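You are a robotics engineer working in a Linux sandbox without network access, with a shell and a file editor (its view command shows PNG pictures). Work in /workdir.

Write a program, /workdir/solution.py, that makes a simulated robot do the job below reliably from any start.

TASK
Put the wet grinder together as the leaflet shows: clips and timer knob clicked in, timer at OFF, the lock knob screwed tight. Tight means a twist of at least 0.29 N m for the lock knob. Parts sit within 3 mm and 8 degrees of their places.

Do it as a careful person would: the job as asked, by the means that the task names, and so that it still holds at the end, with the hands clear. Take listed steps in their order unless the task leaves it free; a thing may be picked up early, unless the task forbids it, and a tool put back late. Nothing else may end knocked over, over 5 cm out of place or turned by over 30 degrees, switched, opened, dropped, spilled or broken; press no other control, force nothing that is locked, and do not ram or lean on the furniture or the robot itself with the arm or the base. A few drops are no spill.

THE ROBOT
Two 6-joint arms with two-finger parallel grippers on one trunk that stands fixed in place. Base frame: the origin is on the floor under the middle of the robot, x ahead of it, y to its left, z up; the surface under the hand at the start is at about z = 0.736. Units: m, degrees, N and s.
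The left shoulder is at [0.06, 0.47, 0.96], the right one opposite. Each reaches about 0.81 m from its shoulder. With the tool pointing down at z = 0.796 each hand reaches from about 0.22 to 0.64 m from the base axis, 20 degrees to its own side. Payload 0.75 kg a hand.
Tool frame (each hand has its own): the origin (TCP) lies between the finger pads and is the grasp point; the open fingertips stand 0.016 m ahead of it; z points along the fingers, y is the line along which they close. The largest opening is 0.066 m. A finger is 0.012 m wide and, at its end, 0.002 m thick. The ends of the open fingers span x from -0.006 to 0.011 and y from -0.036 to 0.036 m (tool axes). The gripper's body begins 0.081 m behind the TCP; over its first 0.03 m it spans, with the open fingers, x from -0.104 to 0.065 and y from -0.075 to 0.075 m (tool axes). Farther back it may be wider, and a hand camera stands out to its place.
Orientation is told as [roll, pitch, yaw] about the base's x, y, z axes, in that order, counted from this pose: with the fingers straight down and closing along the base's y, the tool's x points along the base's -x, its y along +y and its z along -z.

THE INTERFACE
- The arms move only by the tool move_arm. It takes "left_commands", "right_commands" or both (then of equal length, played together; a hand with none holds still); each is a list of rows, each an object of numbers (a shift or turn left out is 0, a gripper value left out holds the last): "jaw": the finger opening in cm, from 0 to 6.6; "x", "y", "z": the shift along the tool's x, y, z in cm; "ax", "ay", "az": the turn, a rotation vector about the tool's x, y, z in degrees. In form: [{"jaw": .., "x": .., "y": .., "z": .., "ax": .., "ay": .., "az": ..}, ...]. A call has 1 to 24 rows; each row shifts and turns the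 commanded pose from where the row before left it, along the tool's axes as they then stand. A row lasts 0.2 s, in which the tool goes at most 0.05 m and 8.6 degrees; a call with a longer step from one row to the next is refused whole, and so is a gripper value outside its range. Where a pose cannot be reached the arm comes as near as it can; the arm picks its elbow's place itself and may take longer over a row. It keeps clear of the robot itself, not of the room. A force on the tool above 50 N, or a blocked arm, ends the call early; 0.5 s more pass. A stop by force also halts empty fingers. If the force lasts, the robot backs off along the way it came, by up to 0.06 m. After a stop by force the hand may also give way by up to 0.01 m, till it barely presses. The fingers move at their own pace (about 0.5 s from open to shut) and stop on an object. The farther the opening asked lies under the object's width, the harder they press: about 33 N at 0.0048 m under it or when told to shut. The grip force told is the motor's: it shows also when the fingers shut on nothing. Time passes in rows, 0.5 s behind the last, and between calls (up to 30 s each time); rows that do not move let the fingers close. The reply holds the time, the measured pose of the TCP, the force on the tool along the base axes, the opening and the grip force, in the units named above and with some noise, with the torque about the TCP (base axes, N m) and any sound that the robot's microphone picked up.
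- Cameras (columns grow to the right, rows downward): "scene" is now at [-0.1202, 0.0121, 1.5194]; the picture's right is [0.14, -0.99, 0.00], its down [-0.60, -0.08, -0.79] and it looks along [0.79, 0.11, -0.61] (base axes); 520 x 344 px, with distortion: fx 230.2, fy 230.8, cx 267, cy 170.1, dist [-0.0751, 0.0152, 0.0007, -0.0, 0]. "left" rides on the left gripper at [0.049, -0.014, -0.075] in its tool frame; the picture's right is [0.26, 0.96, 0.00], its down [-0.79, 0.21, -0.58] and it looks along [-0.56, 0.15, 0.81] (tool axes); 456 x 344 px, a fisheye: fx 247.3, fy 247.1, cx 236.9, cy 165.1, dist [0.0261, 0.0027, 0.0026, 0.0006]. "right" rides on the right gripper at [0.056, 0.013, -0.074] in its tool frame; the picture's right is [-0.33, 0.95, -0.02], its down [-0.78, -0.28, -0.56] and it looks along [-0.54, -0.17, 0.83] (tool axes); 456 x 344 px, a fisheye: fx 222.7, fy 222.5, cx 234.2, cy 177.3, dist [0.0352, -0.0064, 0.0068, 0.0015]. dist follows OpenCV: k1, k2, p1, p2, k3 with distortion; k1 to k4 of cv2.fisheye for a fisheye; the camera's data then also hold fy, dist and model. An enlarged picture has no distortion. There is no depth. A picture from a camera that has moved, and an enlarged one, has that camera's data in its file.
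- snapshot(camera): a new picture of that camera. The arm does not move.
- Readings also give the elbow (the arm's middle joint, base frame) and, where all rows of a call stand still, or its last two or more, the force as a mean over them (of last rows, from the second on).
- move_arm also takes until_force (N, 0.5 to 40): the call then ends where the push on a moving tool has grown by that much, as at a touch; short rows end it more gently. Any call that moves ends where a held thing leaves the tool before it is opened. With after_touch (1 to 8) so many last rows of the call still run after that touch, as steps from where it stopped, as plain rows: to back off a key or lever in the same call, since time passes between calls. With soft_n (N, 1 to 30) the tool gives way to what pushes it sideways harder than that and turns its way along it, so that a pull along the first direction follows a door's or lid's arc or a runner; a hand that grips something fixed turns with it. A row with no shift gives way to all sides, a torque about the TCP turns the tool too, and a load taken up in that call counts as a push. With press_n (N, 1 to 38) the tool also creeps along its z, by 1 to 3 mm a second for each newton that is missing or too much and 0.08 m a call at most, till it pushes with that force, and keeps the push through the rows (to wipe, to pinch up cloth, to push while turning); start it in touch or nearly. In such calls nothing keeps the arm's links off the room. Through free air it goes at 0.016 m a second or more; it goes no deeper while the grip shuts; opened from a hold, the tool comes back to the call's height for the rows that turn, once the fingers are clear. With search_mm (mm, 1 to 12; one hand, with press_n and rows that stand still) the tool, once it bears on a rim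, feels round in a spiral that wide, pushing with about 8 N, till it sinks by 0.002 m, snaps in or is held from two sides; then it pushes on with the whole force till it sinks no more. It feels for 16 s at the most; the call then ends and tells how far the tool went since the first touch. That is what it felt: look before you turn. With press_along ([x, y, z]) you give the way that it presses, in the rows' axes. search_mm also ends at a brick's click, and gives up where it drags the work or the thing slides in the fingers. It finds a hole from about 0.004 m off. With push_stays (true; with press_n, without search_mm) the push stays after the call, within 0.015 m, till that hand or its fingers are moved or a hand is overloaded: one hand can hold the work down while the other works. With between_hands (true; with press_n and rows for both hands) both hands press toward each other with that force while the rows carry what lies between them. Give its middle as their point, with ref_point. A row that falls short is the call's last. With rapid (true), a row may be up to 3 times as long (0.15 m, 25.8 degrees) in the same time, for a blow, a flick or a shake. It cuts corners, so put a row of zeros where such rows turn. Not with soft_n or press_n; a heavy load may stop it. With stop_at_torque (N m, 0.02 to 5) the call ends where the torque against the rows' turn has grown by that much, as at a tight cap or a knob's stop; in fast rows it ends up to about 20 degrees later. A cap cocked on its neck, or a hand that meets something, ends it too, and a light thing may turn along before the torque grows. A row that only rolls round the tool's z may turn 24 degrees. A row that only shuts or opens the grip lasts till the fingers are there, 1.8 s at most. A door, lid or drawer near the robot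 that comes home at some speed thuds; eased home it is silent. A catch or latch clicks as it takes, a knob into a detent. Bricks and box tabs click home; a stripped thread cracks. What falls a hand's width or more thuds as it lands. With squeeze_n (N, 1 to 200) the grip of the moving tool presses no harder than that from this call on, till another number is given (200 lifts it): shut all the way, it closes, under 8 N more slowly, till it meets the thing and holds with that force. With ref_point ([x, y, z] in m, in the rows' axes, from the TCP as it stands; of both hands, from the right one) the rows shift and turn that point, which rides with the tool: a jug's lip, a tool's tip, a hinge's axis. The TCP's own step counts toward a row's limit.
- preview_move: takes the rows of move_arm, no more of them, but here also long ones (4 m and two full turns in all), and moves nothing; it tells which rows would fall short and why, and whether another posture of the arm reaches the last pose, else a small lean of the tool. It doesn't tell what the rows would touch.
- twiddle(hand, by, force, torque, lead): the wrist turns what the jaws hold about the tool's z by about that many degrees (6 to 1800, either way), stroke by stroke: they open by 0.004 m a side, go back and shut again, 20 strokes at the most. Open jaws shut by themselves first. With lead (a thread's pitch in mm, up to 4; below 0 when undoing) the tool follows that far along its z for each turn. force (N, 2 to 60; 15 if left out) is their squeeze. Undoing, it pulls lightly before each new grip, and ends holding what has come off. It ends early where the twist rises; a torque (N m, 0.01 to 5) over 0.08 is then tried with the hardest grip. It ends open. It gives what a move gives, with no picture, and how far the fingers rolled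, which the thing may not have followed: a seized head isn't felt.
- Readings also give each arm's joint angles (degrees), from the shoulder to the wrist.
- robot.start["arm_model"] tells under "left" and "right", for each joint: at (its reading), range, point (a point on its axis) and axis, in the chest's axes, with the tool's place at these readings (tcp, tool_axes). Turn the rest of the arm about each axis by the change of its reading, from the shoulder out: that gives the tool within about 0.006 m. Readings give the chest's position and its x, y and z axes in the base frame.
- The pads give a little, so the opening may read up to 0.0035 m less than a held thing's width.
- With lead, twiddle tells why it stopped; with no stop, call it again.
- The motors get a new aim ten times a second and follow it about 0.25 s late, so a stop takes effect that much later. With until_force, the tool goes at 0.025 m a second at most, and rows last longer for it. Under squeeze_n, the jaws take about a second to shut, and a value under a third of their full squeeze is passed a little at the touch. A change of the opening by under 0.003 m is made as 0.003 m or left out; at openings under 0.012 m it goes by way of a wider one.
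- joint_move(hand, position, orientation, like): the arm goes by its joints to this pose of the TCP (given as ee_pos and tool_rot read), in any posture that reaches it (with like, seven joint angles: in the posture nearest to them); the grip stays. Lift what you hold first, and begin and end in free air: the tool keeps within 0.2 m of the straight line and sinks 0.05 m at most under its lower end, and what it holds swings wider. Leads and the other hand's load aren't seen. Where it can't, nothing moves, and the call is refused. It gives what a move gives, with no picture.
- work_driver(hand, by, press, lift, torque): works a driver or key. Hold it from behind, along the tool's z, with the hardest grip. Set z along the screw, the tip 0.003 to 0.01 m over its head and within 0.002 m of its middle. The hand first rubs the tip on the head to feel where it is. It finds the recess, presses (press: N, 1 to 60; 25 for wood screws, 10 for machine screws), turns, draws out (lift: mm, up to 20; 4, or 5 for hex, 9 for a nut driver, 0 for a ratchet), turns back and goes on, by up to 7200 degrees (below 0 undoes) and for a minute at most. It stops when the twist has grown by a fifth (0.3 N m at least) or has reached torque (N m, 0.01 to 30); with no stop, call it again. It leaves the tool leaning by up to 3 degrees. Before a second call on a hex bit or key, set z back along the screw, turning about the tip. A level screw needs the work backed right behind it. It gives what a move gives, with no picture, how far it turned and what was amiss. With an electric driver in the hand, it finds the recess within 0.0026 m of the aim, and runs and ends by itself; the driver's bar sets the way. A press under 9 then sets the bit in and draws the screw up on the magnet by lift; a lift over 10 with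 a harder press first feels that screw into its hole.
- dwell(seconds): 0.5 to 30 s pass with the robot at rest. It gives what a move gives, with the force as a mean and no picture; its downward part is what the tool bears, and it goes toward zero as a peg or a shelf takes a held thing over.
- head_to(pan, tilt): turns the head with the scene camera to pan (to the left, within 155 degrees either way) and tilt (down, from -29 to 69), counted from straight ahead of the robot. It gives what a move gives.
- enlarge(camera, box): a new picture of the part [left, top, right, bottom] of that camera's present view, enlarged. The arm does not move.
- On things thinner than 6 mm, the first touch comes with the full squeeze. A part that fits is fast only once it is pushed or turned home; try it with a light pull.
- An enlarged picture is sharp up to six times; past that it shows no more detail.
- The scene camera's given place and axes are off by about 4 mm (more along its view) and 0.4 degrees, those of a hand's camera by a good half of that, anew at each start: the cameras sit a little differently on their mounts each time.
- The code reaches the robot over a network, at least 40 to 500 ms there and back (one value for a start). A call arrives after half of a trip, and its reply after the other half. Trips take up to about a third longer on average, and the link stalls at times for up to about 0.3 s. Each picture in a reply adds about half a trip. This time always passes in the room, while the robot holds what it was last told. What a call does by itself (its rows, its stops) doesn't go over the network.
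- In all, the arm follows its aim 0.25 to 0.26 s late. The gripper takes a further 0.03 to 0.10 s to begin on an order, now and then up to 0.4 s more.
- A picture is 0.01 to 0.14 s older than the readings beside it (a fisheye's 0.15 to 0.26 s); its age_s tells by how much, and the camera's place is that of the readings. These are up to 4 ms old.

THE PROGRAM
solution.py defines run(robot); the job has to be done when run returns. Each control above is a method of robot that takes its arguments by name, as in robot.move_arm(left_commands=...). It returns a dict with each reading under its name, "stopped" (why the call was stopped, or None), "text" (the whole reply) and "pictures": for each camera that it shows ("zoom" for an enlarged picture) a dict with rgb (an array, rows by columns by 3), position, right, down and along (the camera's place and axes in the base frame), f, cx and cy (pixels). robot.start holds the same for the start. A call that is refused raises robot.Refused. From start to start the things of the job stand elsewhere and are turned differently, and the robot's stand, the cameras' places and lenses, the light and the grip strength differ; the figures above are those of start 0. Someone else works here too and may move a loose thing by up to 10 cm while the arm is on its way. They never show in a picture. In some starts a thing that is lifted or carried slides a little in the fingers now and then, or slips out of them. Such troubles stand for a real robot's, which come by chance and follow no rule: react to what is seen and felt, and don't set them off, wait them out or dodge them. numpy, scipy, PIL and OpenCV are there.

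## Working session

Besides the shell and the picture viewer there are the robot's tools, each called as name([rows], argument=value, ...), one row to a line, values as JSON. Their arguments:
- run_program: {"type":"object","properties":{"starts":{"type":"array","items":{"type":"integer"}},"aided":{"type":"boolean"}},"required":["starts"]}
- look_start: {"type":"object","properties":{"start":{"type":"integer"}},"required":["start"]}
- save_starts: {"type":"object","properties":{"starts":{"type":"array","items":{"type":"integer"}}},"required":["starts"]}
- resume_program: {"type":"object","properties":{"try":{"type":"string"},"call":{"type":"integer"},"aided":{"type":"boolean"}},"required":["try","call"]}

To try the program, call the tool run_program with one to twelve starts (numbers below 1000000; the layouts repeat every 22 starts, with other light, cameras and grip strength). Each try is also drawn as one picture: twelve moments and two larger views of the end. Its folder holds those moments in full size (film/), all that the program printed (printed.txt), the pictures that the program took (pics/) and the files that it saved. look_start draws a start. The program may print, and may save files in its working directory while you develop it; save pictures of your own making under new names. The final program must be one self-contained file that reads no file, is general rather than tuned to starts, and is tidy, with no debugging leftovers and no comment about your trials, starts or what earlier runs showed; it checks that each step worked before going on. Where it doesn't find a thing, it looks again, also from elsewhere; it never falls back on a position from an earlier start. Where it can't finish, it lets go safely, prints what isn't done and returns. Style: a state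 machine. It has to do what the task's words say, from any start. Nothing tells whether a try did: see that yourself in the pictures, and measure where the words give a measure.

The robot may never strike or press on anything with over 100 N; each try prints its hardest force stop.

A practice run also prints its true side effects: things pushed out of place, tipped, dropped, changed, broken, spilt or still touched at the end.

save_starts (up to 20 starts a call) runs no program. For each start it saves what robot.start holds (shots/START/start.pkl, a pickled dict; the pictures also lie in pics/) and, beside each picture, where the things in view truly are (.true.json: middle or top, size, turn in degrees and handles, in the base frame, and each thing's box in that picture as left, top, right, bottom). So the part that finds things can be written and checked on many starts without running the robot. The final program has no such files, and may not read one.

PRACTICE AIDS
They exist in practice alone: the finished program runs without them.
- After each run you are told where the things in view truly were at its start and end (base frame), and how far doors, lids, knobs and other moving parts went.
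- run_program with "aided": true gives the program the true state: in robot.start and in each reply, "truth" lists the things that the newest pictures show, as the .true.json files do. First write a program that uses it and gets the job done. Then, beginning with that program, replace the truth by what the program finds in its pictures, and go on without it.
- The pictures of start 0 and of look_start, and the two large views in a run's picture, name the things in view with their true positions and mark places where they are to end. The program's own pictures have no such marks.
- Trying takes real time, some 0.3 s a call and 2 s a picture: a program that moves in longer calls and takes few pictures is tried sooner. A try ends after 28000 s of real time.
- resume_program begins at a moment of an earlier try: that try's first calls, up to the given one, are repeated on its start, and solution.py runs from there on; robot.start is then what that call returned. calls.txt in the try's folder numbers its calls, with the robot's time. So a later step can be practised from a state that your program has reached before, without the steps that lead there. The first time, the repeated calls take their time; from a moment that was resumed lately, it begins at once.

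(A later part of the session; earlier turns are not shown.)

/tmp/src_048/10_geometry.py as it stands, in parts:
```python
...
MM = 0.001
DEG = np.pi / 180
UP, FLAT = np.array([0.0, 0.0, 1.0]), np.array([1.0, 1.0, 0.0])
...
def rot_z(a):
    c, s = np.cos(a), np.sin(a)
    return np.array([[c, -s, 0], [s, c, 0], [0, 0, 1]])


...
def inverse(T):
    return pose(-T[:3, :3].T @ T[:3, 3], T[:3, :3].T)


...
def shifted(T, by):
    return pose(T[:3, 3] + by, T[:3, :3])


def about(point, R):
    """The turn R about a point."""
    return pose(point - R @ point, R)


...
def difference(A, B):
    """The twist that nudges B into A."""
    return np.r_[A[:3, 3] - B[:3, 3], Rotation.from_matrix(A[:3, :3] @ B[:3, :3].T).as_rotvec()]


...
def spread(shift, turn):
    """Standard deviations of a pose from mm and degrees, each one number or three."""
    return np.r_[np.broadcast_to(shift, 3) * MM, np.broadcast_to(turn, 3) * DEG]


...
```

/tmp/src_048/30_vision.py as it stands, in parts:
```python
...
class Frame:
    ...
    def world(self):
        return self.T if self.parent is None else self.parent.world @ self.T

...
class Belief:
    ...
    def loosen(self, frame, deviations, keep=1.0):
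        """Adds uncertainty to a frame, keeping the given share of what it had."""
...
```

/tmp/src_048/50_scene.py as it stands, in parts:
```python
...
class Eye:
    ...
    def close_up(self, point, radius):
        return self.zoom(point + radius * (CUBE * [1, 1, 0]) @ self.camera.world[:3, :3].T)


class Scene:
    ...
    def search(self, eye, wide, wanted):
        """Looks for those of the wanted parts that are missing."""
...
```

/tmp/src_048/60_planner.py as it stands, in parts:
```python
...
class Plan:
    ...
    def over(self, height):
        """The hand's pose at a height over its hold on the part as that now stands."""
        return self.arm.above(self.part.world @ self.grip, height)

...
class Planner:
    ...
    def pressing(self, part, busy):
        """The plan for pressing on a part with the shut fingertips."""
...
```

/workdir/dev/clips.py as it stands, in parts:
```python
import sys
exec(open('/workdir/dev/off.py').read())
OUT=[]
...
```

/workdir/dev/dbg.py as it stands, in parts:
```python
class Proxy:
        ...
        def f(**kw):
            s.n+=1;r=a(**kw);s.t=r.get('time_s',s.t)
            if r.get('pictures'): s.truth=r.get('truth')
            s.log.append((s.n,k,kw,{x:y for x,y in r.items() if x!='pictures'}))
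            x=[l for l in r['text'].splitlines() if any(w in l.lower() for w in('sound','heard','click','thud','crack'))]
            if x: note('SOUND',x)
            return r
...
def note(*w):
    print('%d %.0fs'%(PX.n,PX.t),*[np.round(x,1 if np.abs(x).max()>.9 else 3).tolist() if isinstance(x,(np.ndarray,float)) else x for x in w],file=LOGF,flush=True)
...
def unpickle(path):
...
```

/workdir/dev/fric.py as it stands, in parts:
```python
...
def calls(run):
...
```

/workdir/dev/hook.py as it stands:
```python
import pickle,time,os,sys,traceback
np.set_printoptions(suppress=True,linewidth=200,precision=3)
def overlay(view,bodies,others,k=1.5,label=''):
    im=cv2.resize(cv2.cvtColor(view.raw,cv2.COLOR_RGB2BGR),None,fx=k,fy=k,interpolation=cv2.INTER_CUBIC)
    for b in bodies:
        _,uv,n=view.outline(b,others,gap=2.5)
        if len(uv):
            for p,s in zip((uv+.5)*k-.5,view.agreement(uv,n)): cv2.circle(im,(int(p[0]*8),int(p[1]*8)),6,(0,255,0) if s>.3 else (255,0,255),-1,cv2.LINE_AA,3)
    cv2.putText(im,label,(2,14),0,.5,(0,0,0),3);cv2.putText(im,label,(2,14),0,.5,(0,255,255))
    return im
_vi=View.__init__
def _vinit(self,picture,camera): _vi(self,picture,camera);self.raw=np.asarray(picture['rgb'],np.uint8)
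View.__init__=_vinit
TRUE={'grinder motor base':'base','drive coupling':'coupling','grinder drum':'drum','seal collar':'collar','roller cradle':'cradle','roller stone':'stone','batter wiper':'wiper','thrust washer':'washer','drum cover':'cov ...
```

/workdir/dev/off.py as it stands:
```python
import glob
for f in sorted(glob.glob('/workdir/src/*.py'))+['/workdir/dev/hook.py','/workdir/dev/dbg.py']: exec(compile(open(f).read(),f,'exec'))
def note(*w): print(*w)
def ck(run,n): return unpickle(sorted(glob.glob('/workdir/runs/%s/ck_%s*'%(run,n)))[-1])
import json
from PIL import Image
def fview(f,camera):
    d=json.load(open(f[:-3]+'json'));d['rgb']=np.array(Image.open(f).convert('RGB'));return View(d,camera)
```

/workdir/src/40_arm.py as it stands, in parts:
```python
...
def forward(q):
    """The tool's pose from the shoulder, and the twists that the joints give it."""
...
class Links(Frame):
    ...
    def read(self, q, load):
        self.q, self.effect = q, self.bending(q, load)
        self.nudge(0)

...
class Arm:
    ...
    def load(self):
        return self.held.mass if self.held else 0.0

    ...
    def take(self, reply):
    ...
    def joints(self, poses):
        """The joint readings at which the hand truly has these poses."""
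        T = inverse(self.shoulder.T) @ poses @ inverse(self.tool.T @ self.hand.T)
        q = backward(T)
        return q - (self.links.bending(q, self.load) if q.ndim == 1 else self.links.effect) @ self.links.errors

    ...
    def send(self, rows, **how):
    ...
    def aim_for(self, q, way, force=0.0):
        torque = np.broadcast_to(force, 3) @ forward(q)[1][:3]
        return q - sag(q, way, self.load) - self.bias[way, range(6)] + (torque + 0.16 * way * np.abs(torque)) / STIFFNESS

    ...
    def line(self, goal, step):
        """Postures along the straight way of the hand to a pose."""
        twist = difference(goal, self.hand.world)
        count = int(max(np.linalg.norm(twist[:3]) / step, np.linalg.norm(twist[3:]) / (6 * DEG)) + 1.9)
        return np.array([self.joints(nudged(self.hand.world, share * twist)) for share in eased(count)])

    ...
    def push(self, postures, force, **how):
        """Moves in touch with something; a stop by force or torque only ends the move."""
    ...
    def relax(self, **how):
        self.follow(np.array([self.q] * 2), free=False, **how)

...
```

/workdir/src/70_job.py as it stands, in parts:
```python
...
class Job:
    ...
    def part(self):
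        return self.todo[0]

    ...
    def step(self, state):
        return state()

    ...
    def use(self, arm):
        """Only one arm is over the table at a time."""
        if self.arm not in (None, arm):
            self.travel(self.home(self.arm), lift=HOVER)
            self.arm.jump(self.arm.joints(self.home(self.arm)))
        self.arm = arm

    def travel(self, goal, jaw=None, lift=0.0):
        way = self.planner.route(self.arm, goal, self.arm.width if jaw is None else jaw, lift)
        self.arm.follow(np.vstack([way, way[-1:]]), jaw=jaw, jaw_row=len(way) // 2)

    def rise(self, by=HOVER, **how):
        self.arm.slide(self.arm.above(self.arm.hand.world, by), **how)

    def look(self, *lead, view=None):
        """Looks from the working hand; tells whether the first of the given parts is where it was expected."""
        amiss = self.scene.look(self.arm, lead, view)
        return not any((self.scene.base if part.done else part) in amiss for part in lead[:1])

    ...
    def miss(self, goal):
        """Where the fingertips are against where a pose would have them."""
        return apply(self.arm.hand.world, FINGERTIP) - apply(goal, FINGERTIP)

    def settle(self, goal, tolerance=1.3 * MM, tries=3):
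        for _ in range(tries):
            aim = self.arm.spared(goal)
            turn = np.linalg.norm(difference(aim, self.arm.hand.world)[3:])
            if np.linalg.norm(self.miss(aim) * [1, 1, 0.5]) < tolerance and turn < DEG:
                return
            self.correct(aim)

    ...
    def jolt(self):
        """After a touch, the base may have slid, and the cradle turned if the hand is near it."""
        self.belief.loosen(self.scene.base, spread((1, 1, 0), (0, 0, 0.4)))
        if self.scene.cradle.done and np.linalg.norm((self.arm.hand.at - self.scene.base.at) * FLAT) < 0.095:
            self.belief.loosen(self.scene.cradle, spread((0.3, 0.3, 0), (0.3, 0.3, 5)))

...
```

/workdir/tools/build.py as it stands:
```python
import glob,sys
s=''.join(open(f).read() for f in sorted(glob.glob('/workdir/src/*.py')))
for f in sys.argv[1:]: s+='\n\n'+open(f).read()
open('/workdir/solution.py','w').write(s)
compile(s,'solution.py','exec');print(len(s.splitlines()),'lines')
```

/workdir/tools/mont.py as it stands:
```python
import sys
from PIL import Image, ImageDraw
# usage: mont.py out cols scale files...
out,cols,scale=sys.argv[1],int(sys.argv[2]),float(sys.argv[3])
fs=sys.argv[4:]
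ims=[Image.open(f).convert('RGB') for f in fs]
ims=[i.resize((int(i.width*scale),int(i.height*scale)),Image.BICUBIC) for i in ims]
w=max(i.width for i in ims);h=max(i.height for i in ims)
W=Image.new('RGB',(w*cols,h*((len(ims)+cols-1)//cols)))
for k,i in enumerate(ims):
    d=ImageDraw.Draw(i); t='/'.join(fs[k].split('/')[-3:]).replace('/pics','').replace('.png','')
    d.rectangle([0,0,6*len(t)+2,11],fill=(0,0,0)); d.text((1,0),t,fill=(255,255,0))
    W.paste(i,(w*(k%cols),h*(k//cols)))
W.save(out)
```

```bash
cd /workdir && grep -E "press|clicked|SOUND|plan|snug|insert|seated|TROUBLE" runs/049_start26/log.txt | cut -c1-150
```

```text
241 495s press 14 2 [-1.8, 2.6, -3.9] [12.6, 13.9, 16.3]
242 496s press 21 2 [-1.7, 2.3, -4.2] [12.3, 17.2, 21.7]
243 497s press 27 2 [-1.9, 1.8, -4.4] [15.9, 22.0, 27.8]
244 500s press 15 13 [-2.4, 2.2, -4.2] [6.3, 7.7, 14.8]
245 504s press 20 13 [-3.2, 1.7, -4.3] [-5.4, -6.4, 13.9]
246 507s press 24 13 [-3.5, 1.7, -4.8] [0.8, 1.0, 20.4]
247 510s press 28 13 [-3.4, 1.5, -5.0] [-3.8, -3.6, 21.7]
248 513s press 32 13 [-3.6, 1.7, -5.3] [-3.7, -3.0, 26.2]
249 517s press 36 13 [-4.5, 2.2, -5.4] [13.3, 17.5, 39.5]
252 519s clicked False True [0.2, -0.2, 1.5, -1.0, -0.1, -2.5]
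258 528s press 14 2 [-0.4, 0.7, -3.6] [10.8, 13.4, 16.2]
259 529s press 21 2 [-0.5, 0.7, -3.8] [10.2, 12.2, 23.1]
260 530s press 27 2 [-1.5, 0.4, -4.0] [1.6, 2.6, 23.4]
261 533s press 15 13 [-2.1, 0.7, -3.8] [-3.2, -3.5, 12.3]
262 536s press 20 13 [-1.4, 0.6, -4.0] [5.9, 8.9, 21.1]
263 540s press 24 13 [-1.7, 0.5, -4.0] [4.1, 4.6, 21.8]
264 543s press 28 13 [-2.1, 0.2, -4.1] [-4.7, -5.4, 21.6]
265 546s press 32 13 [-2.1, 0.3, -4.5] [0.5, 0.4, 26.1]
266 549s press 36 13 [-2.5, 0.4, -4.7] [-1.8, -2.4, 29.9]
269 552s clicked False True [0.4, -0.1, 1.6, -1.0, -0.4, -1.8]
269 552s plan clip right 4.1 7.2 False 0.0
284 578s == insert clip cpu 9 mem 485
285 579s insert 0 [-0.2, -0.8, -1.5] [5.8, 8.3, 11.3]
286 581s snug 1 -0.171 [-0.0, -0.2, -1.2] [-21.5, -30.3, -2.8]
287 582s snug 3 -0.174 [0.165, -0.259, -0.703] [23.2, 28.4, 3.4]
288 583s snug 5 2.7 [1.2, 2.3, 5.0] [-0.5, -2.6, -6.2]
292 587s seated clip True [4.0, 0.2, 4.2, -0.2, 0.8, 0.7]
292 587s plan clip right 2.1 7.6 False 0.0
308 620s == insert clip cpu 14 mem 485
309 622s insert 0 [-0.5, -0.9, -1.6] [2.2, 2.6, 8.0]
310 623s snug 1 -0.803 [0.2, -1.0, -0.6] [-13.5, -19.6, -1.7]
311 624s snug 3 -0.116 [0.547, -0.367, -0.13] [-4.1, -8.0, -6.9]
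312 626s snug 5 0.205 [0.128, 0.17, -0.415] [24.3, 28.0, 3.8]
316 630s seated clip True [-0.504, 0.327, 0.093, -0.204, 0.533, 0.508]
320 641s press 14 2 [0.1, -0.5, -2.0] [0.3, 1.4, 10.1]
321 642s press 21 2 [0.1, -0.6, -2.0] [-0.4, -0.1, 14.9]
322 643s press 27 2 [-0.5, -0.6, -2.8] [7.0, 8.6, 23.2]
323 646s press 15 13 [-1.5, -0.5, -2.6] [-0.9, -0.9, 12.9]
324 649s press 20 13 [-1.3, -0.8, -2.9] [2.4, 2.5, 18.5]
325 653s press 24 13 [-1.5, -1.4, -2.7] [-0.7, -1.2, 20.7]
326 656s press 28 13 [-1.6, -1.2, -2.7] [2.6, 3.0, 24.9]
327 659s press 32 13 [-1.9, -1.3, -2.9] [-5.8, -7.2, 24.2]
328 662s press 36 13 [-2.7, -1.0, -3.5] [3.8, 3.4, 32.4]
331 665s clicked False True [-1.0, -0.4, 0.0, 0.1, -0.3, 0.7]
334 670s press 14 2 [-0.2, -0.8, -3.2] [11.2, 14.1, 14.9]
335 671s press 21 2 [-0.4, -0.7, -3.6] [-0.2, 0.6, 15.1]
336 672s press 27 2 [-1.3, -0.8, -3.8] [2.7, 5.5, 19.5]
337 675s press 15 13 [-1.5, -0.7, -3.8] [-3.8, -4.3, 11.4]
338 679s press 20 13 [-1.8, -0.8, -3.9] [-0.4, -1.2, 17.9]
339 682s press 24 13 [-2.0, -0.7, -4.3] [1.3, 1.3, 19.0]
340 685s press 28 13 [-2.0, -0.6, -4.3] [6.8, 8.5, 26.5]
341 688s press 32 13 [-2.4, -0.9, -4.6] [2.0, 2.8, 26.7]
342 692s press 36 13 [-2.9, -1.0, -4.7] [6.9, 8.2, 32.8]
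345 694s clicked False True [-0.4, -0.2, 0.4, 0.4, -1.3, -0.6]
345 694s plan clip right 3.3 3.1 False 0.0
357 711s == insert clip cpu 22 mem 485
358 715s insert 0 [-0.6, 0.2, -2.9] [-11.0, -14.7, 1.8]
359 716s snug 1 0.328 [0.124, 0.3, -0.406] [5.2, 3.4, -5.4]
360 717s snug 3 3.0 [1.3, 2.7, 3.4] [3.3, 3.2, 8.2]
364 721s seated clip True [0.5, -0.1, 3.2, -0.1, 0.9, 0.3]
367 727s press 14 2 [-0.6, -0.4, -7.6] [-4.1, -5.4, 10.3]
368 728s press 21 2 [-0.7, -0.8, -7.7] [-5.2, -6.5, 14.0]
369 730s press 27 2 [-0.7, -0.9, -7.9] [5.1, 5.5, 23.8]
370 733s press 15 13 [-0.8, -1.2, -7.9] [0.0, -0.7, 13.3]
371 736s press 20 13 [-0.7, -1.1, -8.1] [-8.2, -9.7, 12.8]
372 739s press 24 13 [-0.8, -1.1, -8.2] [11.7, 12.0, 24.6]
373 742s SOUND ['heard: snap']
373 742s press 28 13 [-1.5, -3.4, -8.7] [7.4, 8.5, 30.2]
376 745s clicked True True [-1.1, 0.0, 2.5, -0.0, -0.3, 0.3]
376 745s plan clip right 1.9 31.6 False 0.0
389 769s == insert clip cpu 28 mem 485
390 770s insert 0 [0.9, -0.9, 1.7] [1.6, 1.9, 12.2]
391 772s snug 1 1.7 [0.1, -1.9, 2.3] [21.0, 24.2, 0.8]
395 776s seated clip True [0.1, 0.4, 2.3, -0.1, -0.1, 3.6]
406 804s press 14 2 [-0.2, 0.0, -3.3] [11.5, 15.6, 16.1]
407 805s press 21 2 [-0.5, -0.7, -3.5] [1.7, 0.2, 15.1]
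408 806s press 27 2 [0.2, -1.8, -4.0] [14.1, 17.9, 26.8]
409 809s press 15 13 [-0.3, -1.2, -3.3] [-6.8, -11.6, 7.3]
410 813s press 20 13 [0.2, -1.6, -3.7] [-4.7, -8.7, 12.2]
411 816s press 24 13 [0.9, -1.9, -4.1] [2.6, 0.8, 20.0]
412 819s press 28 13 [0.5, -2.6, -4.4] [2.2, -0.2, 24.1]
413 822s press 32 13 [0.6, -3.1, -4.5] [10.0, 11.2, 30.8]
414 826s SOUND ['heard: snap']
414 826s press 36 13 [0.7, -2.9, -5.0] [6.7, 6.5, 33.6]
417 828s clicked True True [-0.4, 0.2, 2.2, -1.0, -1.7, 2.3]
```

```bash
cd /workdir && cat > /tmp/x1.py <<'E'
RESUME='/workdir/runs/048_start26/ck_232_click_clip.pkl'
def show(J,tag):
    a=J.arm
    r=J.robot.snapshot(camera='right')
    note(tag,a.force,a.hand.at*1000,a.q/DEG,[(t['name'].split()[-1],[int(round(1000*x)) for x in t['centre']],t.get('yaw'),t.get('tilt')) for t in r['truth'] if any(x in t['name'] for x in('clip','cradle','stone','r drum')) and t['centre'][2]>.8])
def AFTER(J):
    self=J;part=J.part
    plan = self.planner.pressing(part, self.arm)
    self.use(plan.arm)
    arm = self.arm
    self.travel(plan.over(10 * MM), jaw=0)
    self.settle(plan.over(10 * MM),.8*MM,5)
    arm.push(arm.line(plan.over(-5 * MM), 5 * MM), -4 * UP)
    show(J,'touch');goal=plan.over(-3*MM)
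    J.scene.eyes[arm].close_up(part.middle,.035)
    J.scene.head.close_up(part.middle,.05)
    for force in (14,27,37):
        q = arm.joints(shifted(goal, self.miss(goal)[2] * UP))
        arm.push(np.array([q, q]), -force*UP,stuck=True)
        show(J,force)
    J.scene.eyes[arm].close_up(part.middle,.035)
    J.scene.head.close_up(part.middle,.05)
    arm.push(np.array([q, q]), -10*UP,stuck=True)
    for n in (20,28,33,38):
        r=J.robot.move_arm(right_commands=[{}]*12,press_n=n);arm.take(r)
        note(r['stopped'],r['text'][-300:])
        show(J,'press_n %d'%n)
E
python tools/build.py dev/hook.py dev/dbg.py /tmp/x1.py
```

```text
2714 lines
```

resume_program(try="048_start26", call=232, aided=true)

```text
start 26: the program ran to its end; ended at 515 s after 30 calls; force stops 0; side effects: wg clip1 is still touched; picture: runs/050_start26/film.png
truly, at the start (base frame, m): grinder motor base middle [0.493, 0.038, 0.844], turned -83.0 degrees; drive coupling middle [0.333, -0.192, 0.75], turned 93.0 degrees; grinder drum middle [0.396, 0.334, 0.788], turned 142.0 degrees; seal collar middle [0.449, -0.215, 0.75], turned 175.0 degrees; roller cradle middle [0.636, -0.195, 0.777], turned -54.0 degrees; roller stone middle [0.51, -0.176, 0.773], turned -80.0 degrees; batter wiper middle [0.627, -0.323, 0.766], turned 101.0 degrees; roller stone middle [0.525, -0.279, 0.772], turned 100.0 degrees; batter wiper middle [0.544, -0.372, 0.766], turned 122.0 degrees; thrust washer middle [0.378, -0.326, 0.749], turned -137.0 degrees; drum cover middle [0.695, 0.332, 0.756], turned 132.0 degrees; axle clip middle [0.425, -0.17, 0.756], turned -25.0 degrees; axle clip middle [0.356, -0.256, 0.75], turned -77.0 degrees; lock knob middle [0.405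, -0.382, 0.759], turned -122.0 degrees; timer knob middle [0.443, -0.337, 0.757], turned 168.0 degrees; parts board middle [0.512, 0.323, 0.739], turned -89.0 degrees
truly, at the end (base frame, m): grinder motor base middle [0.408, 0.007, 0.844], turned -84.0 degrees; grinder drum middle [0.429, 0.009, 0.874], turned 142.0 degrees; seal collar middle [0.43, 0.009, 0.882], turned 164.0 degrees; roller cradle middle [0.43, 0.01, 0.882], turned -109.0 degrees; roller stone middle [0.445, 0.053, 0.871], turned -110.0 degrees; batter wiper middle [0.627, -0.323, 0.766], turned 101.0 degrees; roller stone middle [0.416, -0.033, 0.869], turned 70.0 degrees; batter wiper middle [0.544, -0.372, 0.766], turned 122.0 degrees; pressure sleeve middle [0.505, 0.412, 0.753], turned -171.0 degrees; thrust washer middle [0.377, -0.326, 0.749], turned -137.0 degrees; drum cover middle [0.695, 0.332, 0.756], turned 132.0 degrees; axle clip middle [0.425, -0.17, 0.756], turned -25.0 degrees; axle clip middle [0.405, -0.06, 0.886], turned 67.0 degrees; lock knob middle [0.405, -0.382, 0.759], turned -122.0 degrees; timer knob middle [0.442, -0.337, 0.757], turned 168.0 degrees; parts board middle [0.524, -0.274, 0.741], turned -80.0 degrees
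left: ['clip']
```

```bash
cd /workdir && grep -v "^\(left\|right\|chest\|head\)" runs/050_start26/log.txt | cut -c1-400; ls runs/050_start26/pics
```

```text
243 496s touch [11.4, 16.2, 19.1] [398.5, -54.2, 915.7] [50.9, 41.1, 55.4, 0.1, 83.7, -10.8] [('drum', [429, 8, 874], 138.0, 0), ('cradle', [430, 9, 882], -114.0, 3), ('stone', [448, 52, 871], -114.0, 34), ('stone', [411, -33, 870], 66.0, 11), ('clip', [400, -58, 886], 65.0, 1)]
247 497s 14 [12.1, 16.7, 17.7] [399.0, -54.7, 915.6] [50.9, 40.9, 55.8, 0.0, 83.3, -10.8] [('drum', [429, 8, 874], 138.0, 0), ('cradle', [430, 9, 882], -114.0, 3), ('stone', [448, 52, 871], -114.0, 34), ('stone', [412, -33, 870], 66.0, 11), ('clip', [400, -58, 886], 65.0, 1)]
249 499s 27 [13.3, 19.0, 28.5] [398.0, -55.2, 914.7] [50.9, 40.5, 56.6, 0.1, 82.7, -10.8] [('drum', [429, 8, 874], 139.0, 0), ('cradle', [430, 9, 882], -114.0, 3), ('stone', [448, 52, 871], -114.0, 34), ('stone', [412, -33, 870], 66.0, 11), ('clip', [400, -59, 886], 66.0, 4)]
251 500s 37 [19.0, 25.8, 37.4] [397.9, -55.5, 914.4] [50.9, 40.5, 56.7, 0.1, 82.7, -10.8] [('drum', [429, 8, 874], 139.0, 1), ('cradle', [430, 9, 882], -114.0, 3), ('stone', [448, 52, 871], -114.0, 34), ('stone', [411, -33, 870], 66.0, 11), ('clip', [399, -59, 886], 65.0, 4)]
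255 505s None  angles: [50.9, 39.7, 0.0, 58.1, -0.2, 80.9, -10.8]
256 505s press_n 20 [5.0, 6.0, 26.2] [399.1, -54.9, 915.2] [50.9, 39.7, 58.1, -0.2, 80.9, -10.8] [('drum', [430, 8, 874], 139.0, 0), ('cradle', [430, 9, 882], -113.0, 3), ('stone', [448, 52, 871], -113.0, 34), ('stone', [413, -33, 870], 67.0, 11), ('clip', [401, -58, 886], 66.0, 4)]
257 508s None angles: [50.8, 39.4, 0.0, 58.7, -0.3, 80.1, -10.9]
258 508s press_n 28 [8.2, 10.6, 36.0] [400.7, -55.4, 914.6] [50.8, 39.4, 58.7, -0.3, 80.1, -10.9] [('drum', [429, 8, 874], 140.0, 1), ('cradle', [430, 10, 882], -112.0, 3), ('stone', [447, 53, 871], -112.0, 34), ('stone', [414, -33, 870], 68.0, 12), ('clip', [402, -59, 886], 66.0, 4)]
259 511s None angles: [50.7, 39.1, 0.0, 59.3, -0.4, 79.3, -10.9]
260 511s press_n 33 [9.7, 10.1, 39.4] [402.2, -55.9, 914.6] [50.7, 39.1, 59.3, -0.4, 79.3, -10.9] [('drum', [429, 8, 874], 141.0, 1), ('cradle', [430, 10, 882], -110.0, 3), ('stone', [446, 53, 871], -111.0, 34), ('stone', [415, -33, 870], 69.0, 12), ('clip', [404, -59, 886], 67.0, 4)]
261 514s None angles: [50.6, 38.8, 0.0, 59.8, -0.5, 78.5, -11.0]
262 514s press_n 38 [9.4, 9.4, 45.6] [403.9, -56.2, 914.5] [50.6, 38.8, 59.8, -0.5, 78.5, -11.0] [('drum', [429, 9, 874], 142.0, 1), ('cradle', [430, 10, 882], -109.0, 3), ('stone', [445, 53, 871], -110.0, 34), ('stone', [416, -33, 869], 70.0, 12), ('clip', [405, -60, 886], 67.0, 4)]
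272_left.json
272_left.png
283_right.json
283_right.png
284_zoom.json
284_zoom.png
285_zoom.json
285_zoom.png
287_right.json
287_right.png
289_right.json
289_right.png
291_right.json
291_right.png
292_zoom.json
292_zoom.png
293_zoom.json
293_zoom.png
297_right.json
297_right.png
299_right.json
299_right.png
301_right.json
301_right.png
303_right.json
303_right.png
```

```bash
cd /workdir && python - <<'E'
import glob,pickle,re,os,numpy as np
out=[]
for d in sorted(glob.glob('runs/04[2358]_start*')):
    if not os.path.exists(d+'/calls.pkl'): continue
    s=int(d.split('start')[1]);C={n:r for n,k,kw,r in pickle.load(open(d+'/calls.pkl','rb'))};K={n:kw for n,k,kw,r in pickle.load(open(d+'/calls.pkl','rb'))}
    st='';L=[]
    for l in open(d+'/log.txt'):
        w=l.split()
        if '==' in w: st=w[3]+' '+w[4]
        if 'SOUND' in l and 'snap' in l:
            n=int(w[0]);side='left' if 'left_commands' in K[n] else 'right'
            L.append('%s %.0f(%.0f)'%(st[:1]+st.split()[1][:1],C[n][side+'_contact_force'][2],C[n-1][side+'_contact_force'][2]))
    out.append((s%22,s,d[5:8],L))
for o in sorted(out): print(*o)
E
python tools/mont.py /tmp/m.jpg 2 1 runs/050_start26/pics/{284,292,285,293}_zoom.png
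```

```text
Traceback (most recent call last):
  File "<stdin>", line 12, in <module>
KeyError: 'right_contact_force'
```

View /tmp/m.jpg

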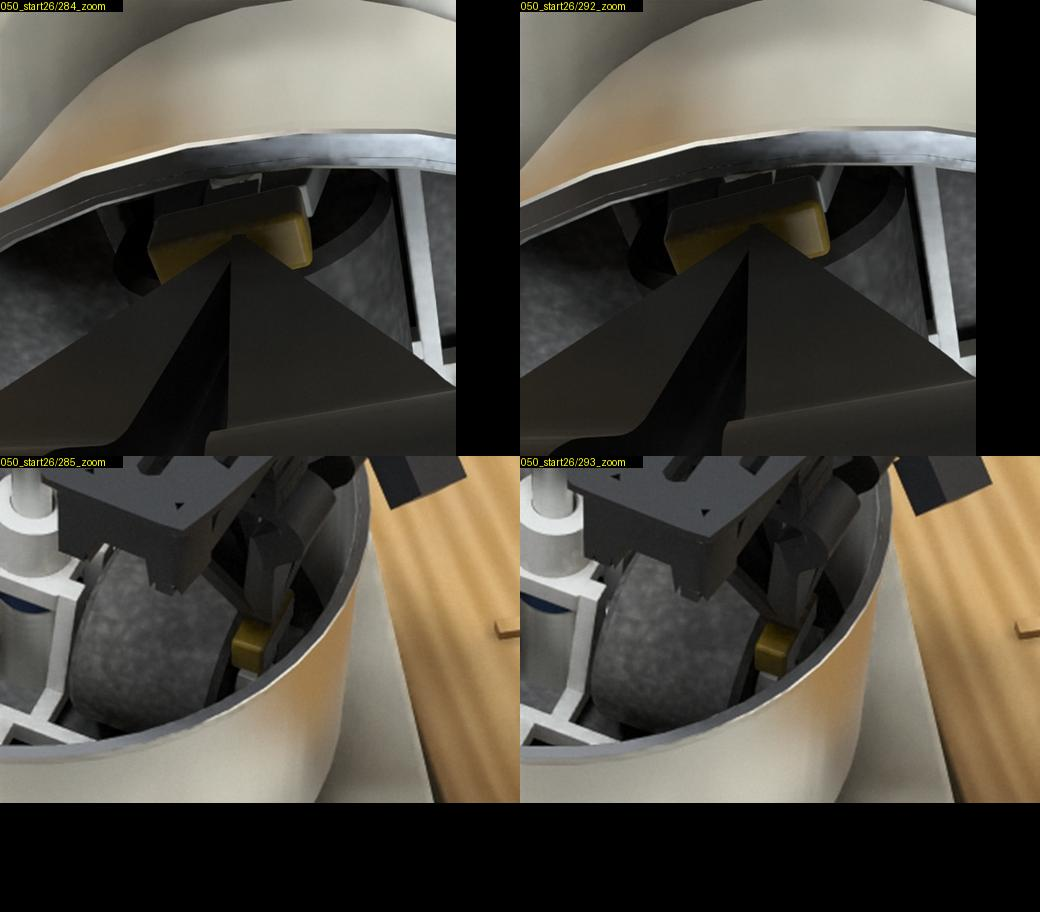

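```bash
cd /workdir && cat > dev/snaps.py <<'E'
import glob,pickle,re,os,sys,numpy as np
out=[]
for d in sorted(sum([glob.glob('/workdir/runs/%s_start*'%r) for r in sys.argv[1:]],[])):
    if not os.path.exists(d+'/calls.pkl'): continue
    A=pickle.load(open(d+'/calls.pkl','rb'))
    s=int(d.split('start')[1]);C={n:r for n,k,kw,r in A};K={n:kw for n,k,kw,r in A}
    st='';L=[]
    for l in open(d+'/log.txt'):
        w=l.split()
        if '==' in w: st=w[3]+' '+w[4]
        if 'SOUND' in l and 'heard: snap' in l:
            n=int(w[0]);side='left' if 'left_commands' in K[n] else 'right'
            g=lambda n:C[n].get(side+'_contact_force',[0,0,-99])[2]
            L.append('%s %.0f(%.0f)'%(st[:1]+st.split()[1][:1],g(n),g(n-1)))
    out.append((s%22,s,d[14:17],L))
for o in sorted(out): print(*o)
E
python dev/snaps.py 042 043 045 048
```

```text
0 0 042 ['cc 33(22)', 'cc 33(24)', 'it 29(25)']
0 22 043 ['cc 12(11)', 'cc 17(10)', 'it 41(28)']
0 44 045 ['cc 16(-2)', 'ic 14(-7)', 'it 30(16)']
1 1 042 ['cc 14(-6)', 'it 27(15)']
1 1 043 ['cc 16(3)', 'cc 17(6)', 'it 26(3)']
1 23 045 ['cc 18(9)', 'cc 13(1)']
1 45 048 ['ic 14(-4)', 'cc 12(3)', 'it 24(28)']
2 2 042 []
2 2 043 ['cc 20(12)', 'cc 17(13)', 'it 14(14)']
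2 24 048 ['cc 8(10)', 'cc 16(-6)', 'it 23(19)']
3 3 042 []
3 3 043 ['cc 16(-6)', 'it 26(9)']
3 25 045 ['ic 10(-99)', 'ic 7(0)', 'it 11(-3)']
4 4 042 ['cc 42(35)', 'it 31(22)']
4 4 043 ['cc 5(40)', 'cc -3(37)', 'it 28(19)']
4 26 048 []
5 5 042 ['cc 19(-5)', 'ic 9(-3)', 'it 30(29)']
5 27 048 ['ic 13(6)', 'ic 18(2)', 'it 5(12)']
6 6 042 ['cc 11(-6)', 'it 30(26)']
6 6 043 ['cc 11(0)', 'cc 10(9)', 'it 28(21)']
6 28 048 ['cc 12(-6)', 'ic 9(8)', 'it 24(22)']
7 7 042 ['ic 6(-99)', 'cc 1(7)', 'it 29(14)']
7 7 043 ['ic 11(-2)', 'cc 14(3)', 'it 28(12)']
7 29 045 ['cc 29(23)']
8 8 042 []
8 8 043 ['cc 20(-6)']
8 30 045 []
9 9 042 ['cc 34(30)', 'cc 49(36)', 'it 21(9)']
9 31 048 ['cc 16(1)', 'ic 0(10)', 'it 15(9)']
10 10 042 []
10 10 043 ['cc 16(-1)', 'cc 23(18)', 'it 28(16)']
10 32 045 ['cc 33(27)', 'cc 35(27)']
10 54 048 ['cc 27(19)', 'cc 25(13)', 'it 29(16)']
11 11 042 []
11 11 043 ['ic 15(0)']
11 33 045 ['cc 17(3)', 'ic 15(-2)', 'it 19(10)']
```

```bash
cd /workdir && cat > dev/prs.py <<'E'
import sys
exec(open('/workdir/dev/off.py').read())
for f in sorted(sum([glob.glob('/workdir/runs/%s_start*/ck_*click_clip*'%r) for r in sys.argv[1:]],[])):
    d=os.path.dirname(f);n=int(os.path.basename(f).split('_')[1])
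    if not os.path.exists(d+'/calls.pkl'): continue
    L=[l for l in open(d+'/log.txt') if l.split()[0].isdigit() and int(l.split()[0])>n]
    e=next(i for i,l in enumerate(L+['==']) if '==' in l);P=[l for l in L[:e] if ' press ' in l]
    if not P: continue
    J=unpickle(f);p=J.part;C=pickle.load(open(d+'/calls.pkl','rb'))
    def true(c):
        T=c[3]['truth'];cr=[t for t in T if t['name']=='roller cradle'];cl=[t for t in T if t['name']=='axle clip']
        st=[t for t in T if t['name']=='roller stone']
        if not(cr and cl): return 'none'
        t=min(cl,key=lambda t:np.linalg.norm(t['centre']-p.at));v=np.array(t['centre'])-cr[0]['centre'];st.sort(key=lambda t:np.linalg.norm(t['centre']-p.at))
        return 'r%+.1f z%+.0f st'%(np.hypot(*v[:2])/MM-73*p.scale,v[2]/MM-6.3*p.scale)+' '.join('%+.1f'%(np.hypot(*(np.array(s['centre'])-cr[0]['centre'])[:2])/MM-44.2*p.scale) for s in st)
    pics=[c for c in C if c[3].get('truth') and c[1] in('snapshot','enlarge')]
    b=[c for c in pics if c[0]<=n][-1:];a=[c for c in pics if c[0]>n][:1]
    m=np.array(eval(re.search(r'\[.*?\]',P[-1])[0]));R=p.seat.world[:3,:3]
    print(d[14:].replace('_start',' '),n,'s%.3f'%p.scale,*[true(c) for c in b+a],'F',P[-1].split()[3],'miss',(m@R).round(1),[l.split()[3] for l in L[:e] if 'clicked' in l],sep=' | ')
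E
python dev/prs.py 042 043 045 048 049
```

```text
042 0 | 271 | s1.006 | r+1.1 z+2 st+2.4 +3.6 | r+0.3 z+1 st+1.4 +2.6 | F | 32 | miss | [-0.6  1.  -4.7] | ['True']
042 0 | 349 | s1.007 | r+0.8 z+2 st+1.8 +2.1 | r+0.3 z+1 st+1.3 +1.0 | F | 32 | miss | [ 2.4 -0.4 -4.2] | ['True']
042 1 | 531 | s1.010 | r+1.3 z+2 st+3.4 +3.4 | r+0.3 z+1 st+1.4 +3.4 | F | 14 | miss | [-0.8  0.1 -4.4] | ['True']
042 4 | 273 | s1.013 | r+1.3 z+2 st+3.0 +2.6 | r-0.2 z+1 st+0.8 +3.6 | F | 42 | miss | [-0.5 -0.8 -4.7] | ['False']
042 4 | 287 | s1.013 | r-0.2 z+1 st+0.8 +3.6 | r+0.5 z+2 st-0.4 +4.9 | F | 42 | miss | [ 1.7  0.1 -5.3] | ['False']
042 4 | 322 | s1.014 | r+0.2 z+2 st-0.4 +4.9 | r+0.7 z+1 st+1.1 +3.5 | F | 42 | miss | [ 1.1 -0.2 -1.8] | ['False']
042 4 | 336 | s1.014 | r+0.7 z+1 st+1.1 +3.5 | r+0.5 z-0 st+1.1 +3.2 | F | 46 | miss | [ 0.8  0.3 -3.5] | ['True']
042 5 | 436 | s0.967 | r+0.5 z+2 st-1.6 -0.7 | r+0.0 z+1 st-2.5 +0.2 | F | 14 | miss | [ 0.3 -0.1  0.6] | ['True']
042 6 | 226 | s0.984 | r-0.2 z+1 st-1.7 -0.3 | r-0.2 z-0 st-1.7 +0.4 | F | 14 | miss | [ 0.8  0.2 -0.7] | ['True']
042 7 | 296 | s0.962 | r-0.1 z+2 st-0.5 +0.6 | r+0.9 z-0 st+0.5 -0.5 | F | 14 | miss | [ 1.3  0.5 -6.1] | ['True']
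042 9 | 261 | s1.025 | r+0.3 z+2 st-0.2 +1.8 | r+0.5 z+1 st-0.1 -0.1 | F | 37 | miss | [-0.4 -0.1 -4.7] | ['True']
042 9 | 300 | s1.025 | r+0.3 z+2 st-0.1 +2.1 | r+0.3 z+2 st+0.8 +0.3 | F | 37 | miss | [-0.8 -2.  -3.8] | ['False']
042 9 | 311 | s1.025 | r+0.3 z+2 st+0.8 +0.3 | r+0.8 z+1 st+0.8 -1.0 | F | 42 | miss | [ 0.8 -0.4 -4.5] | ['True']
043 1 | 281 | s1.009 | r+1.3 z+3 st+3.5 +3.5 | r+0.1 z+1 st+1.5 +3.5 | F | 14 | miss | [-1.2  0.5 -3.7] | ['True']
043 1 | 333 | s1.009 | r+0.5 z+2 st+2.4 +2.5 | r+0.5 z-0 st+2.4 +1.5 | F | 14 | miss | [ 0.9 -0.7 -3.3] | ['True']
043 10 | 208 | s1.022 | r+0.7 z+1 st+0.1 -1.1 | r+0.6 z-1 st-0.0 -0.0 | F | 14 | miss | [ 1.  -1.1 -1.9] | ['True']
043 10 | 261 | s1.022 | r+0.5 z+2 st+2.3 +0.9 | r-0.2 z+1 st+1.6 +0.8 | F | 27 | miss | [-0.7  0.  -3.9] | ['True']
043 2 | 225 | s0.965 | r+0.4 z+2 st+2.0 +3.9 | r+0.4 z+1 st+1.0 +4.2 | F | 21 | miss | [ 0.2  0.3 -2.9] | ['True']
043 2 | 261 | s0.965 | r+0.4 z+2 st-0.1 +1.3 | r-0.1 z+1 st+0.8 +0.4 | F | 21 | miss | [ 1.2  0.7 -3.2] | ['True']
043 22 | 300 | s1.007 | r+0.3 z+2 st+1.8 +4.1 | r+0.0 z+1 st+1.6 +2.4 | F | 21 | miss | [ 0.   0.1 -2.3] | ['True']
043 22 | 355 | s1.007 | r+1.5 z+2 st+3.5 +1.5 | r-0.5 z-0 st+1.5 +1.5 | F | 21 | miss | [-1.1  0.9 -3.4] | ['True']
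043 3 | 322 | s0.981 | r+0.1 z+2 st+1.2 +4.0 | r+0.6 z+1 st+1.8 +2.9 | F | 14 | miss | [ 0.8  2.8 -3.4] | ['True']
043 4 | 229 | s1.014 | r+0.7 z+2 st+2.7 +3.3 | r+0.7 z+2 st+1.8 +3.3 | F | 42 | miss | [-0.3 -1.3 -5.3] | ['False']
043 4 | 242 | s1.014 | r+0.7 z+2 st+1.7 +3.3 | r+0.2 z+2 st+0.5 +3.9 | F | 46 | miss | [ 2.3  0.3 -4.4] | ['False']
043 4 | 273 | s1.014 | r+0.9 z+2 st+0.3 +3.2 | r+0.7 z+1 st+0.3 +3.0 | F | 42 | miss | [-0.4 -0.5 -1.6] | ['False']
043 4 | 289 | s1.014 | r+0.7 z+1 st+0.3 +3.0 | r+0.1 z-0 st-0.1 +4.0 | F | 37 | miss | [ 1.3  1.  -2.2] | ['True']
043 4 | 321 | s1.014 | r+0.5 z+2 st+0.1 -1.1 | r+0.5 z+1 st-0.1 +1.1 | F | 46 | miss | [ 2.   1.2 -2.7] | ['True']
043 6 | 220 | s0.985 | r+0.7 z+2 st-1.6 -0.6 | r-0.1 z-0 st-1.6 +0.4 | F | 14 | miss | [ 1.2  0.5 -0.5] | ['True']
043 6 | 270 | s0.985 | r-0.7 z+2 st+0.2 -1.8 | r+0.4 z-0 st+1.4 -0.8 | F | 14 | miss | [ 1.3  0.1 -4.9] | ['True']
043 7 | 226 | s0.962 | r+0.8 z+2 st-0.5 -0.5 | r-0.2 z+1 st-1.5 +0.5 | F | 14 | miss | [ 1.1  0.4 -2.9] | ['True']
043 8 | 346 | s1.007 | r-0.0 z+2 st-0.1 +0.1 | r+1.2 z+1 st+0.1 -0.1 | F | 14 | miss | [ 1.   0.  -1.6] | ['True']
045 23 | 225 | s1.008 | r+1.7 z+2 st+3.5 +3.5 | r-0.4 z+1 st+1.5 +3.6 | F | 21 | miss | [ 1.2 -1.  -3.4] | ['True']
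045 23 | 288 | s1.008 | r-0.3 z+2 st-0.3 +2.9 | r+1.1 z+1 st+1.0 +1.9 | F | 14 | miss | [ 1.7  0.6 -2.3] | ['True']
045 29 | 332 | s0.963 | r+0.7 z+2 st+2.1 +3.7 | r-0.2 z-1 st+0.8 +4.7 | F | 32 | miss | [ 0.2  0.6 -4.4] | ['True']
045 29 | 375 | s0.963 | r+6.7 z-3 st+3.4 +1.3 | r+4.6 z-12 st+0.6 +2.0 | F | 21 | miss | [  3.7   0.8 -19.2] | ['False']
045 32 | 199 | s1.023 | r-0.5 z+2 st-2.1 -0.1 | r-0.5 z+1 st-2.1 +0.9 | F | 32 | miss | [ 0.9  0.1 -3.1] | ['True']
045 32 | 250 | s1.023 | r+0.5 z+2 st-1.1 +0.3 | r-0.1 z+1 st-0.3 +1.9 | F | 42 | miss | [-1.7  1.2 -7.3] | ['True']
045 33 | 270 | s0.995 | r+0.8 z+2 st+3.0 +3.9 | r+0.8 z+1 st+1.7 +3.0 | F | 21 | miss | [-0.5 -0.  -4. ] | ['True']
045 44 | 251 | s1.008 | r+0.4 z+2 st+1.6 +3.8 | r+0.9 z-1 st+1.6 +3.8 | F | 14 | miss | [-0.  -0.4 -2.2] | ['True']
048 24 | 234 | s0.968 | r+0.4 z+1 st-1.8 +3.8 | r+0.2 z-1 st-0.8 +3.6 | F | 14 | miss | [ 1.7 -0.7 -3.3] | ['True']
048 24 | 269 | s0.967 | r-0.8 z+1 st+0.6 +2.0 | r+0.1 z+1 st+0.6 +2.0 | F | 14 | miss | [ 1.6  0.9 -2.5] | ['True']
048 26 | 232 | s1.015 | r+0.6 z+2 st+2.2 +4.4 | r+0.8 z+2 st+0.8 +1.8 | F | 42 | miss | [ 1.  -2.9 -5.4] | ['False']
048 26 | 249 | s1.015 | r+0.8 z+2 st+0.8 +1.8 | r+0.6 z+2 st+1.0 +0.7 | F | 42 | miss | [-0.1 -1.2 -2.9] | ['False']
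048 26 | 283 | s1.015 | r+5.3 z-14 st-1.5 +0.4 | r+5.3 z-14 st-1.5 +0.4 | F | 14 | miss | [  5.4  -1.8 -21.6] | ['False']
048 26 | 393 | s1.015 | r+5.0 z-13 st-1.9 -0.3 | r+12.5 z-25 st-1.9 -0.3 | F | 14 | miss | [  3.6  -0.5 -15.4] | ['False']
048 28 | 229 | s0.985 | r+0.9 z+2 st-1.1 +1.2 | r+1.1 z-0 st-0.9 +2.0 | F | 14 | miss | [ 0.7 -1.6 -4.1] | ['True']
048 31 | 190 | s1.023 | r-0.2 z+2 st-1.5 +4.5 | r+0.1 z-1 st-1.8 +4.5 | F | 14 | miss | [ 1.3  1.  -2.2] | ['True']
048 45 | 297 | s1.007 | r+0.8 z+2 st+0.1 +0.1 | r+0.5 z+1 st-0.2 +1.0 | F | 14 | miss | [ 0.4 -0.6 -2.1] | ['True']
048 54 | 217 | s1.022 | r+0.5 z+2 st-0.1 -0.1 | r+0.7 z+1 st+0.1 +0.0 | F | 27 | miss | [ 1.8  0.4 -3.4] | ['True']
048 54 | 269 | s1.021 | r+0.1 z+2 st+1.9 +1.0 | r+0.1 z+1 st+1.1 +1.7 | F | 32 | miss | [-0.2  0.9 -3.8] | ['True']
049 26 | 232 | s1.015 | r+0.2 z+2 st+0.8 -0.5 | F | 36 | miss | [-0.1 -5.  -5.4] | ['False']
049 26 | 252 | s1.015 | r+0.2 z+2 st+0.8 -0.5 | r+0.6 z+2 st+1.2 -0.1 | F | 36 | miss | [ 0.7 -2.5 -4.7] | ['False']
049 26 | 316 | s1.015 | r+0.2 z+2 st-1.4 -0.5 | r+0.2 z+2 st-1.4 -0.5 | F | 36 | miss | [ 2.  -2.1 -3.5] | ['False']
049 26 | 331 | s1.015 | r+0.2 z+2 st-1.4 -0.5 | r+0.7 z+2 st-0.1 -0.1 | F | 36 | miss | [ 2.  -2.3 -4.7] | ['False']
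049 26 | 364 | s1.015 | r-2.9 z+1 st-1.9 -0.1 | r+0.2 z+1 st-0.1 -0.1 | F | 28 | miss | [ 3.5  0.  -8.8] | ['True']
049 26 | 403 | s1.015 | r+0.9 z+2 st+2.0 +2.0 | r+0.4 z+1 st+2.3 +0.5 | F | 36 | miss | [ 0.4  2.9 -5. ] | ['True']
```

```bash
cd /workdir && cat > /tmp/x1.py <<'E'
RESUME='/workdir/runs/048_start26/ck_232_click_clip.pkl'
def show(J,tag):
    a=J.arm
    r=J.robot.snapshot(camera='right')
    note(tag,a.snapped,a.force,a.hand.at*1000,[(t['name'].split()[-1],[int(round(1000*x)) for x in t['centre']],t.get('yaw'),t.get('tilt')) for t in r['truth'] if any(x in t['name'] for x in('clip','cradle','stone','r drum')) and t['centre'][2]>.8])
VAR=[('inner',dict(at=(-3,0))),('end',dict(at=(0,9))),('outer',dict(at=(3,0))),('rin',dict(side=(-10,0))),('rout',dict(side=(10,0))),('drag',dict(drag=12)),('tap',dict(tap=1))]
def AFTER(J):
    self=J;part=J.part
    for name,v in VAR:
        plan = self.planner.pressing(part, self.arm)
        self.use(plan.arm);arm = self.arm;R=part.seat.world[:3,:3]
        plan.grip=inverse(part.world)@shifted(plan.hand,R@np.r_[v.get('at',(0,0)),0]*MM)
        self.travel(plan.over(10 * MM), jaw=0)
        self.settle(plan.over(10 * MM),1*MM,4)
        goal=plan.over(-3*MM);F=-32*UP+R@np.r_[v.get('side',(0,0)),0]
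        if v.get('tap'):
            q=arm.joints(goal);aim=arm.root@forward(arm.aim_for(q,np.zeros(6,int),F))[0]
            tw=difference(aim,arm.aim);step=arm.aim[:3,:3].T@tw.reshape(2,3).T;arm.aim=aim
            arm.send([dict(zip(("x", "y", "z", "ax", "ay", "az"), np.r_[step[:, 0] * 100, step[:, 1] / DEG].tolist())),{}],rapid=True)
        else:
            arm.push(arm.line(plan.over(-5 * MM), 5 * MM), -4 * UP)
            level=shifted(goal, self.miss(goal)[2] * UP);q = arm.joints(level)
            arm.push(np.array([q, q,q]), [F/2,F,F],stuck=True)
        if v.get('drag'):
            show(J,name)
            hub=self.scene.base.at
            arm.push(np.array([arm.joints(about(hub,rot_z(a))@level) for a in v['drag']*DEG*np.sin(np.linspace(0,2*np.pi,13))]),F,stuck=True)
        show(J,name)
        if arm.snapped: return
        arm.relax();self.rise(jaw=0.04, jaw_row=2, free=False);self.jolt();self.belief.loosen(part, spread(1, 1));self.look(part, part.seat.parent)
E
python tools/build.py dev/hook.py dev/dbg.py /tmp/x1.py
```

```text
2717 lines
```

resume_program(try="048_start26", call=232, aided=true)

```text
start 26: the program ran to its end; ended at 557 s after 65 calls; force stops 0; side effects: none; picture: runs/051_start26/film.png
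truly, at the start (base frame, m): grinder motor base middle [0.493, 0.038, 0.844], turned -83.0 degrees; drive coupling middle [0.333, -0.192, 0.75], turned 93.0 degrees; grinder drum middle [0.396, 0.334, 0.788], turned 142.0 degrees; seal collar middle [0.449, -0.215, 0.75], turned 175.0 degrees; roller cradle middle [0.636, -0.195, 0.777], turned -54.0 degrees; roller stone middle [0.51, -0.176, 0.773], turned -80.0 degrees; batter wiper middle [0.627, -0.323, 0.766], turned 101.0 degrees; roller stone middle [0.525, -0.279, 0.772], turned 100.0 degrees; batter wiper middle [0.544, -0.372, 0.766], turned 122.0 degrees; thrust washer middle [0.378, -0.326, 0.749], turned -137.0 degrees; drum cover middle [0.695, 0.332, 0.756], turned 132.0 degrees; axle clip middle [0.425, -0.17, 0.756], turned -25.0 degrees; axle clip middle [0.356, -0.256, 0.75], turned -77.0 degrees; lock knob middle [0.405, -0.382, 0.759], turned -122.0 degrees; timer knob middle [0.443, -0.337, 0.757], turned 168.0 degrees; parts board middle [0.512, 0.323, 0.739], turned -89.0 degrees
truly, at the end (base frame, m): grinder motor base middle [0.408, 0.007, 0.844], turned -84.0 degrees; grinder drum middle [0.43, 0.009, 0.874], turned 139.0 degrees; seal collar middle [0.429, 0.009, 0.882], turned 157.0 degrees; roller cradle middle [0.43, 0.009, 0.882], turned -116.0 degrees; roller stone middle [0.45, 0.049, 0.87], turned -116.0 degrees; batter wiper middle [0.627, -0.323, 0.766], turned 101.0 degrees; roller stone middle [0.41, -0.032, 0.87], turned 64.0 degrees; batter wiper middle [0.544, -0.372, 0.766], turned 122.0 degrees; pressure sleeve middle [0.505, 0.412, 0.753], turned -171.0 degrees; thrust washer middle [0.377, -0.326, 0.749], turned -137.0 degrees; drum cover middle [0.695,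 0.332, 0.756], turned 132.0 degrees; axle clip middle [0.425, -0.17, 0.756], turned -25.0 degrees; axle clip middle [0.397, -0.058, 0.89], turned 58.0 degrees; lock knob middle [0.405, -0.382, 0.759], turned -122.0 degrees; timer knob middle [0.442, -0.337, 0.757], turned 168.0 degrees; parts board middle [0.524, -0.274, 0.741], turned -80.0 degrees
left: ['clip']
```

```bash
cd /workdir && grep -v " look " runs/051_start26/log.txt | cut -c1-330
```

```text
243 496s inner False [-2.4, -0.8, 22.3] [398.6, -52.4, 914.9] [('drum', [429, 8, 874], 138.0, 0), ('cradle', [430, 9, 882], -114.0, 3), ('stone', [449, 52, 871], -114.0, 34), ('stone', [411, -34, 870], 66.0, 11), ('clip', [399, -59, 886], 66.0, 3)]
250 504s end False [17.5, 20.4, 33.7] [407.1, -62.2, 914.3] [('drum', [429, 8, 874], 138.0, 0), ('cradle', [430, 10, 882], -115.0, 3), ('stone', [449, 51, 871], -115.0, 34), ('stone', [410, -33, 870], 65.0, 11), ('clip', [399, -58, 886], 65.0, 6)]
261 516s outer False [13.7, 16.4, 35.4] [394.2, -62.1, 914.4] [('drum', [429, 8, 874], 139.0, 1), ('cradle', [430, 10, 882], -115.0, 3), ('stone', [448, 50, 871], -115.0, 34), ('stone', [411, -32, 870], 66.0, 11), ('clip', [398, -58, 886], 68.0, 6)]
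268 524s rin False [11.9, 14.1, 30.1] [396.4, -57.8, 914.8] [('drum', [429, 8, 874], 139.0, 1), ('cradle', [430, 9, 882], -114.0, 3), ('stone', [448, 50, 871], -115.0, 34), ('stone', [411, -32, 870], 66.0, 11), ('clip', [399, -58, 886], 66.0, 4)]
278 535s rout False [16.0, 22.8, 36.1] [397.9, -60.2, 914.2] [('drum', [430, 8, 874], 139.0, 0), ('cradle', [430, 10, 882], -114.0, 3), ('stone', [448, 50, 871], -115.0, 34), ('stone', [411, -33, 870], 66.0, 11), ('clip', [399, -59, 886], 66.0, 3)]
285 543s drag False [13.7, 15.7, 34.5] [397.1, -58.8, 914.4] [('drum', [430, 9, 874], 139.0, 1), ('cradle', [430, 10, 882], -114.0, 3), ('stone', [448, 50, 871], -114.0, 34), ('stone', [411, -32, 870], 66.0, 11), ('clip', [399, -58, 886], 67.0, 4)]
287 546s drag False [-14.3, -12.1, 19.3] [393.5, -59.8, 914.6] [('drum', [430, 9, 874], 139.0, 0), ('cradle', [430, 9, 882], -117.0, 3), ('stone', [450, 49, 871], -117.0, 34), ('stone', [410, -32, 870], 63.0, 12), ('clip', [396, -58, 886], 70.0, 6)]
294 554s tap False [2.9, 2.7, 24.1] [392.7, -59.0, 914.2] [('drum', [430, 9, 874], 139.0, 0), ('cradle', [430, 10, 882], -116.0, 3), ('stone', [450, 49, 871], -116.0, 34), ('stone', [410, -32, 870], 64.0, 11), ('clip', [396, -57, 886], 65.0, 5)]
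```

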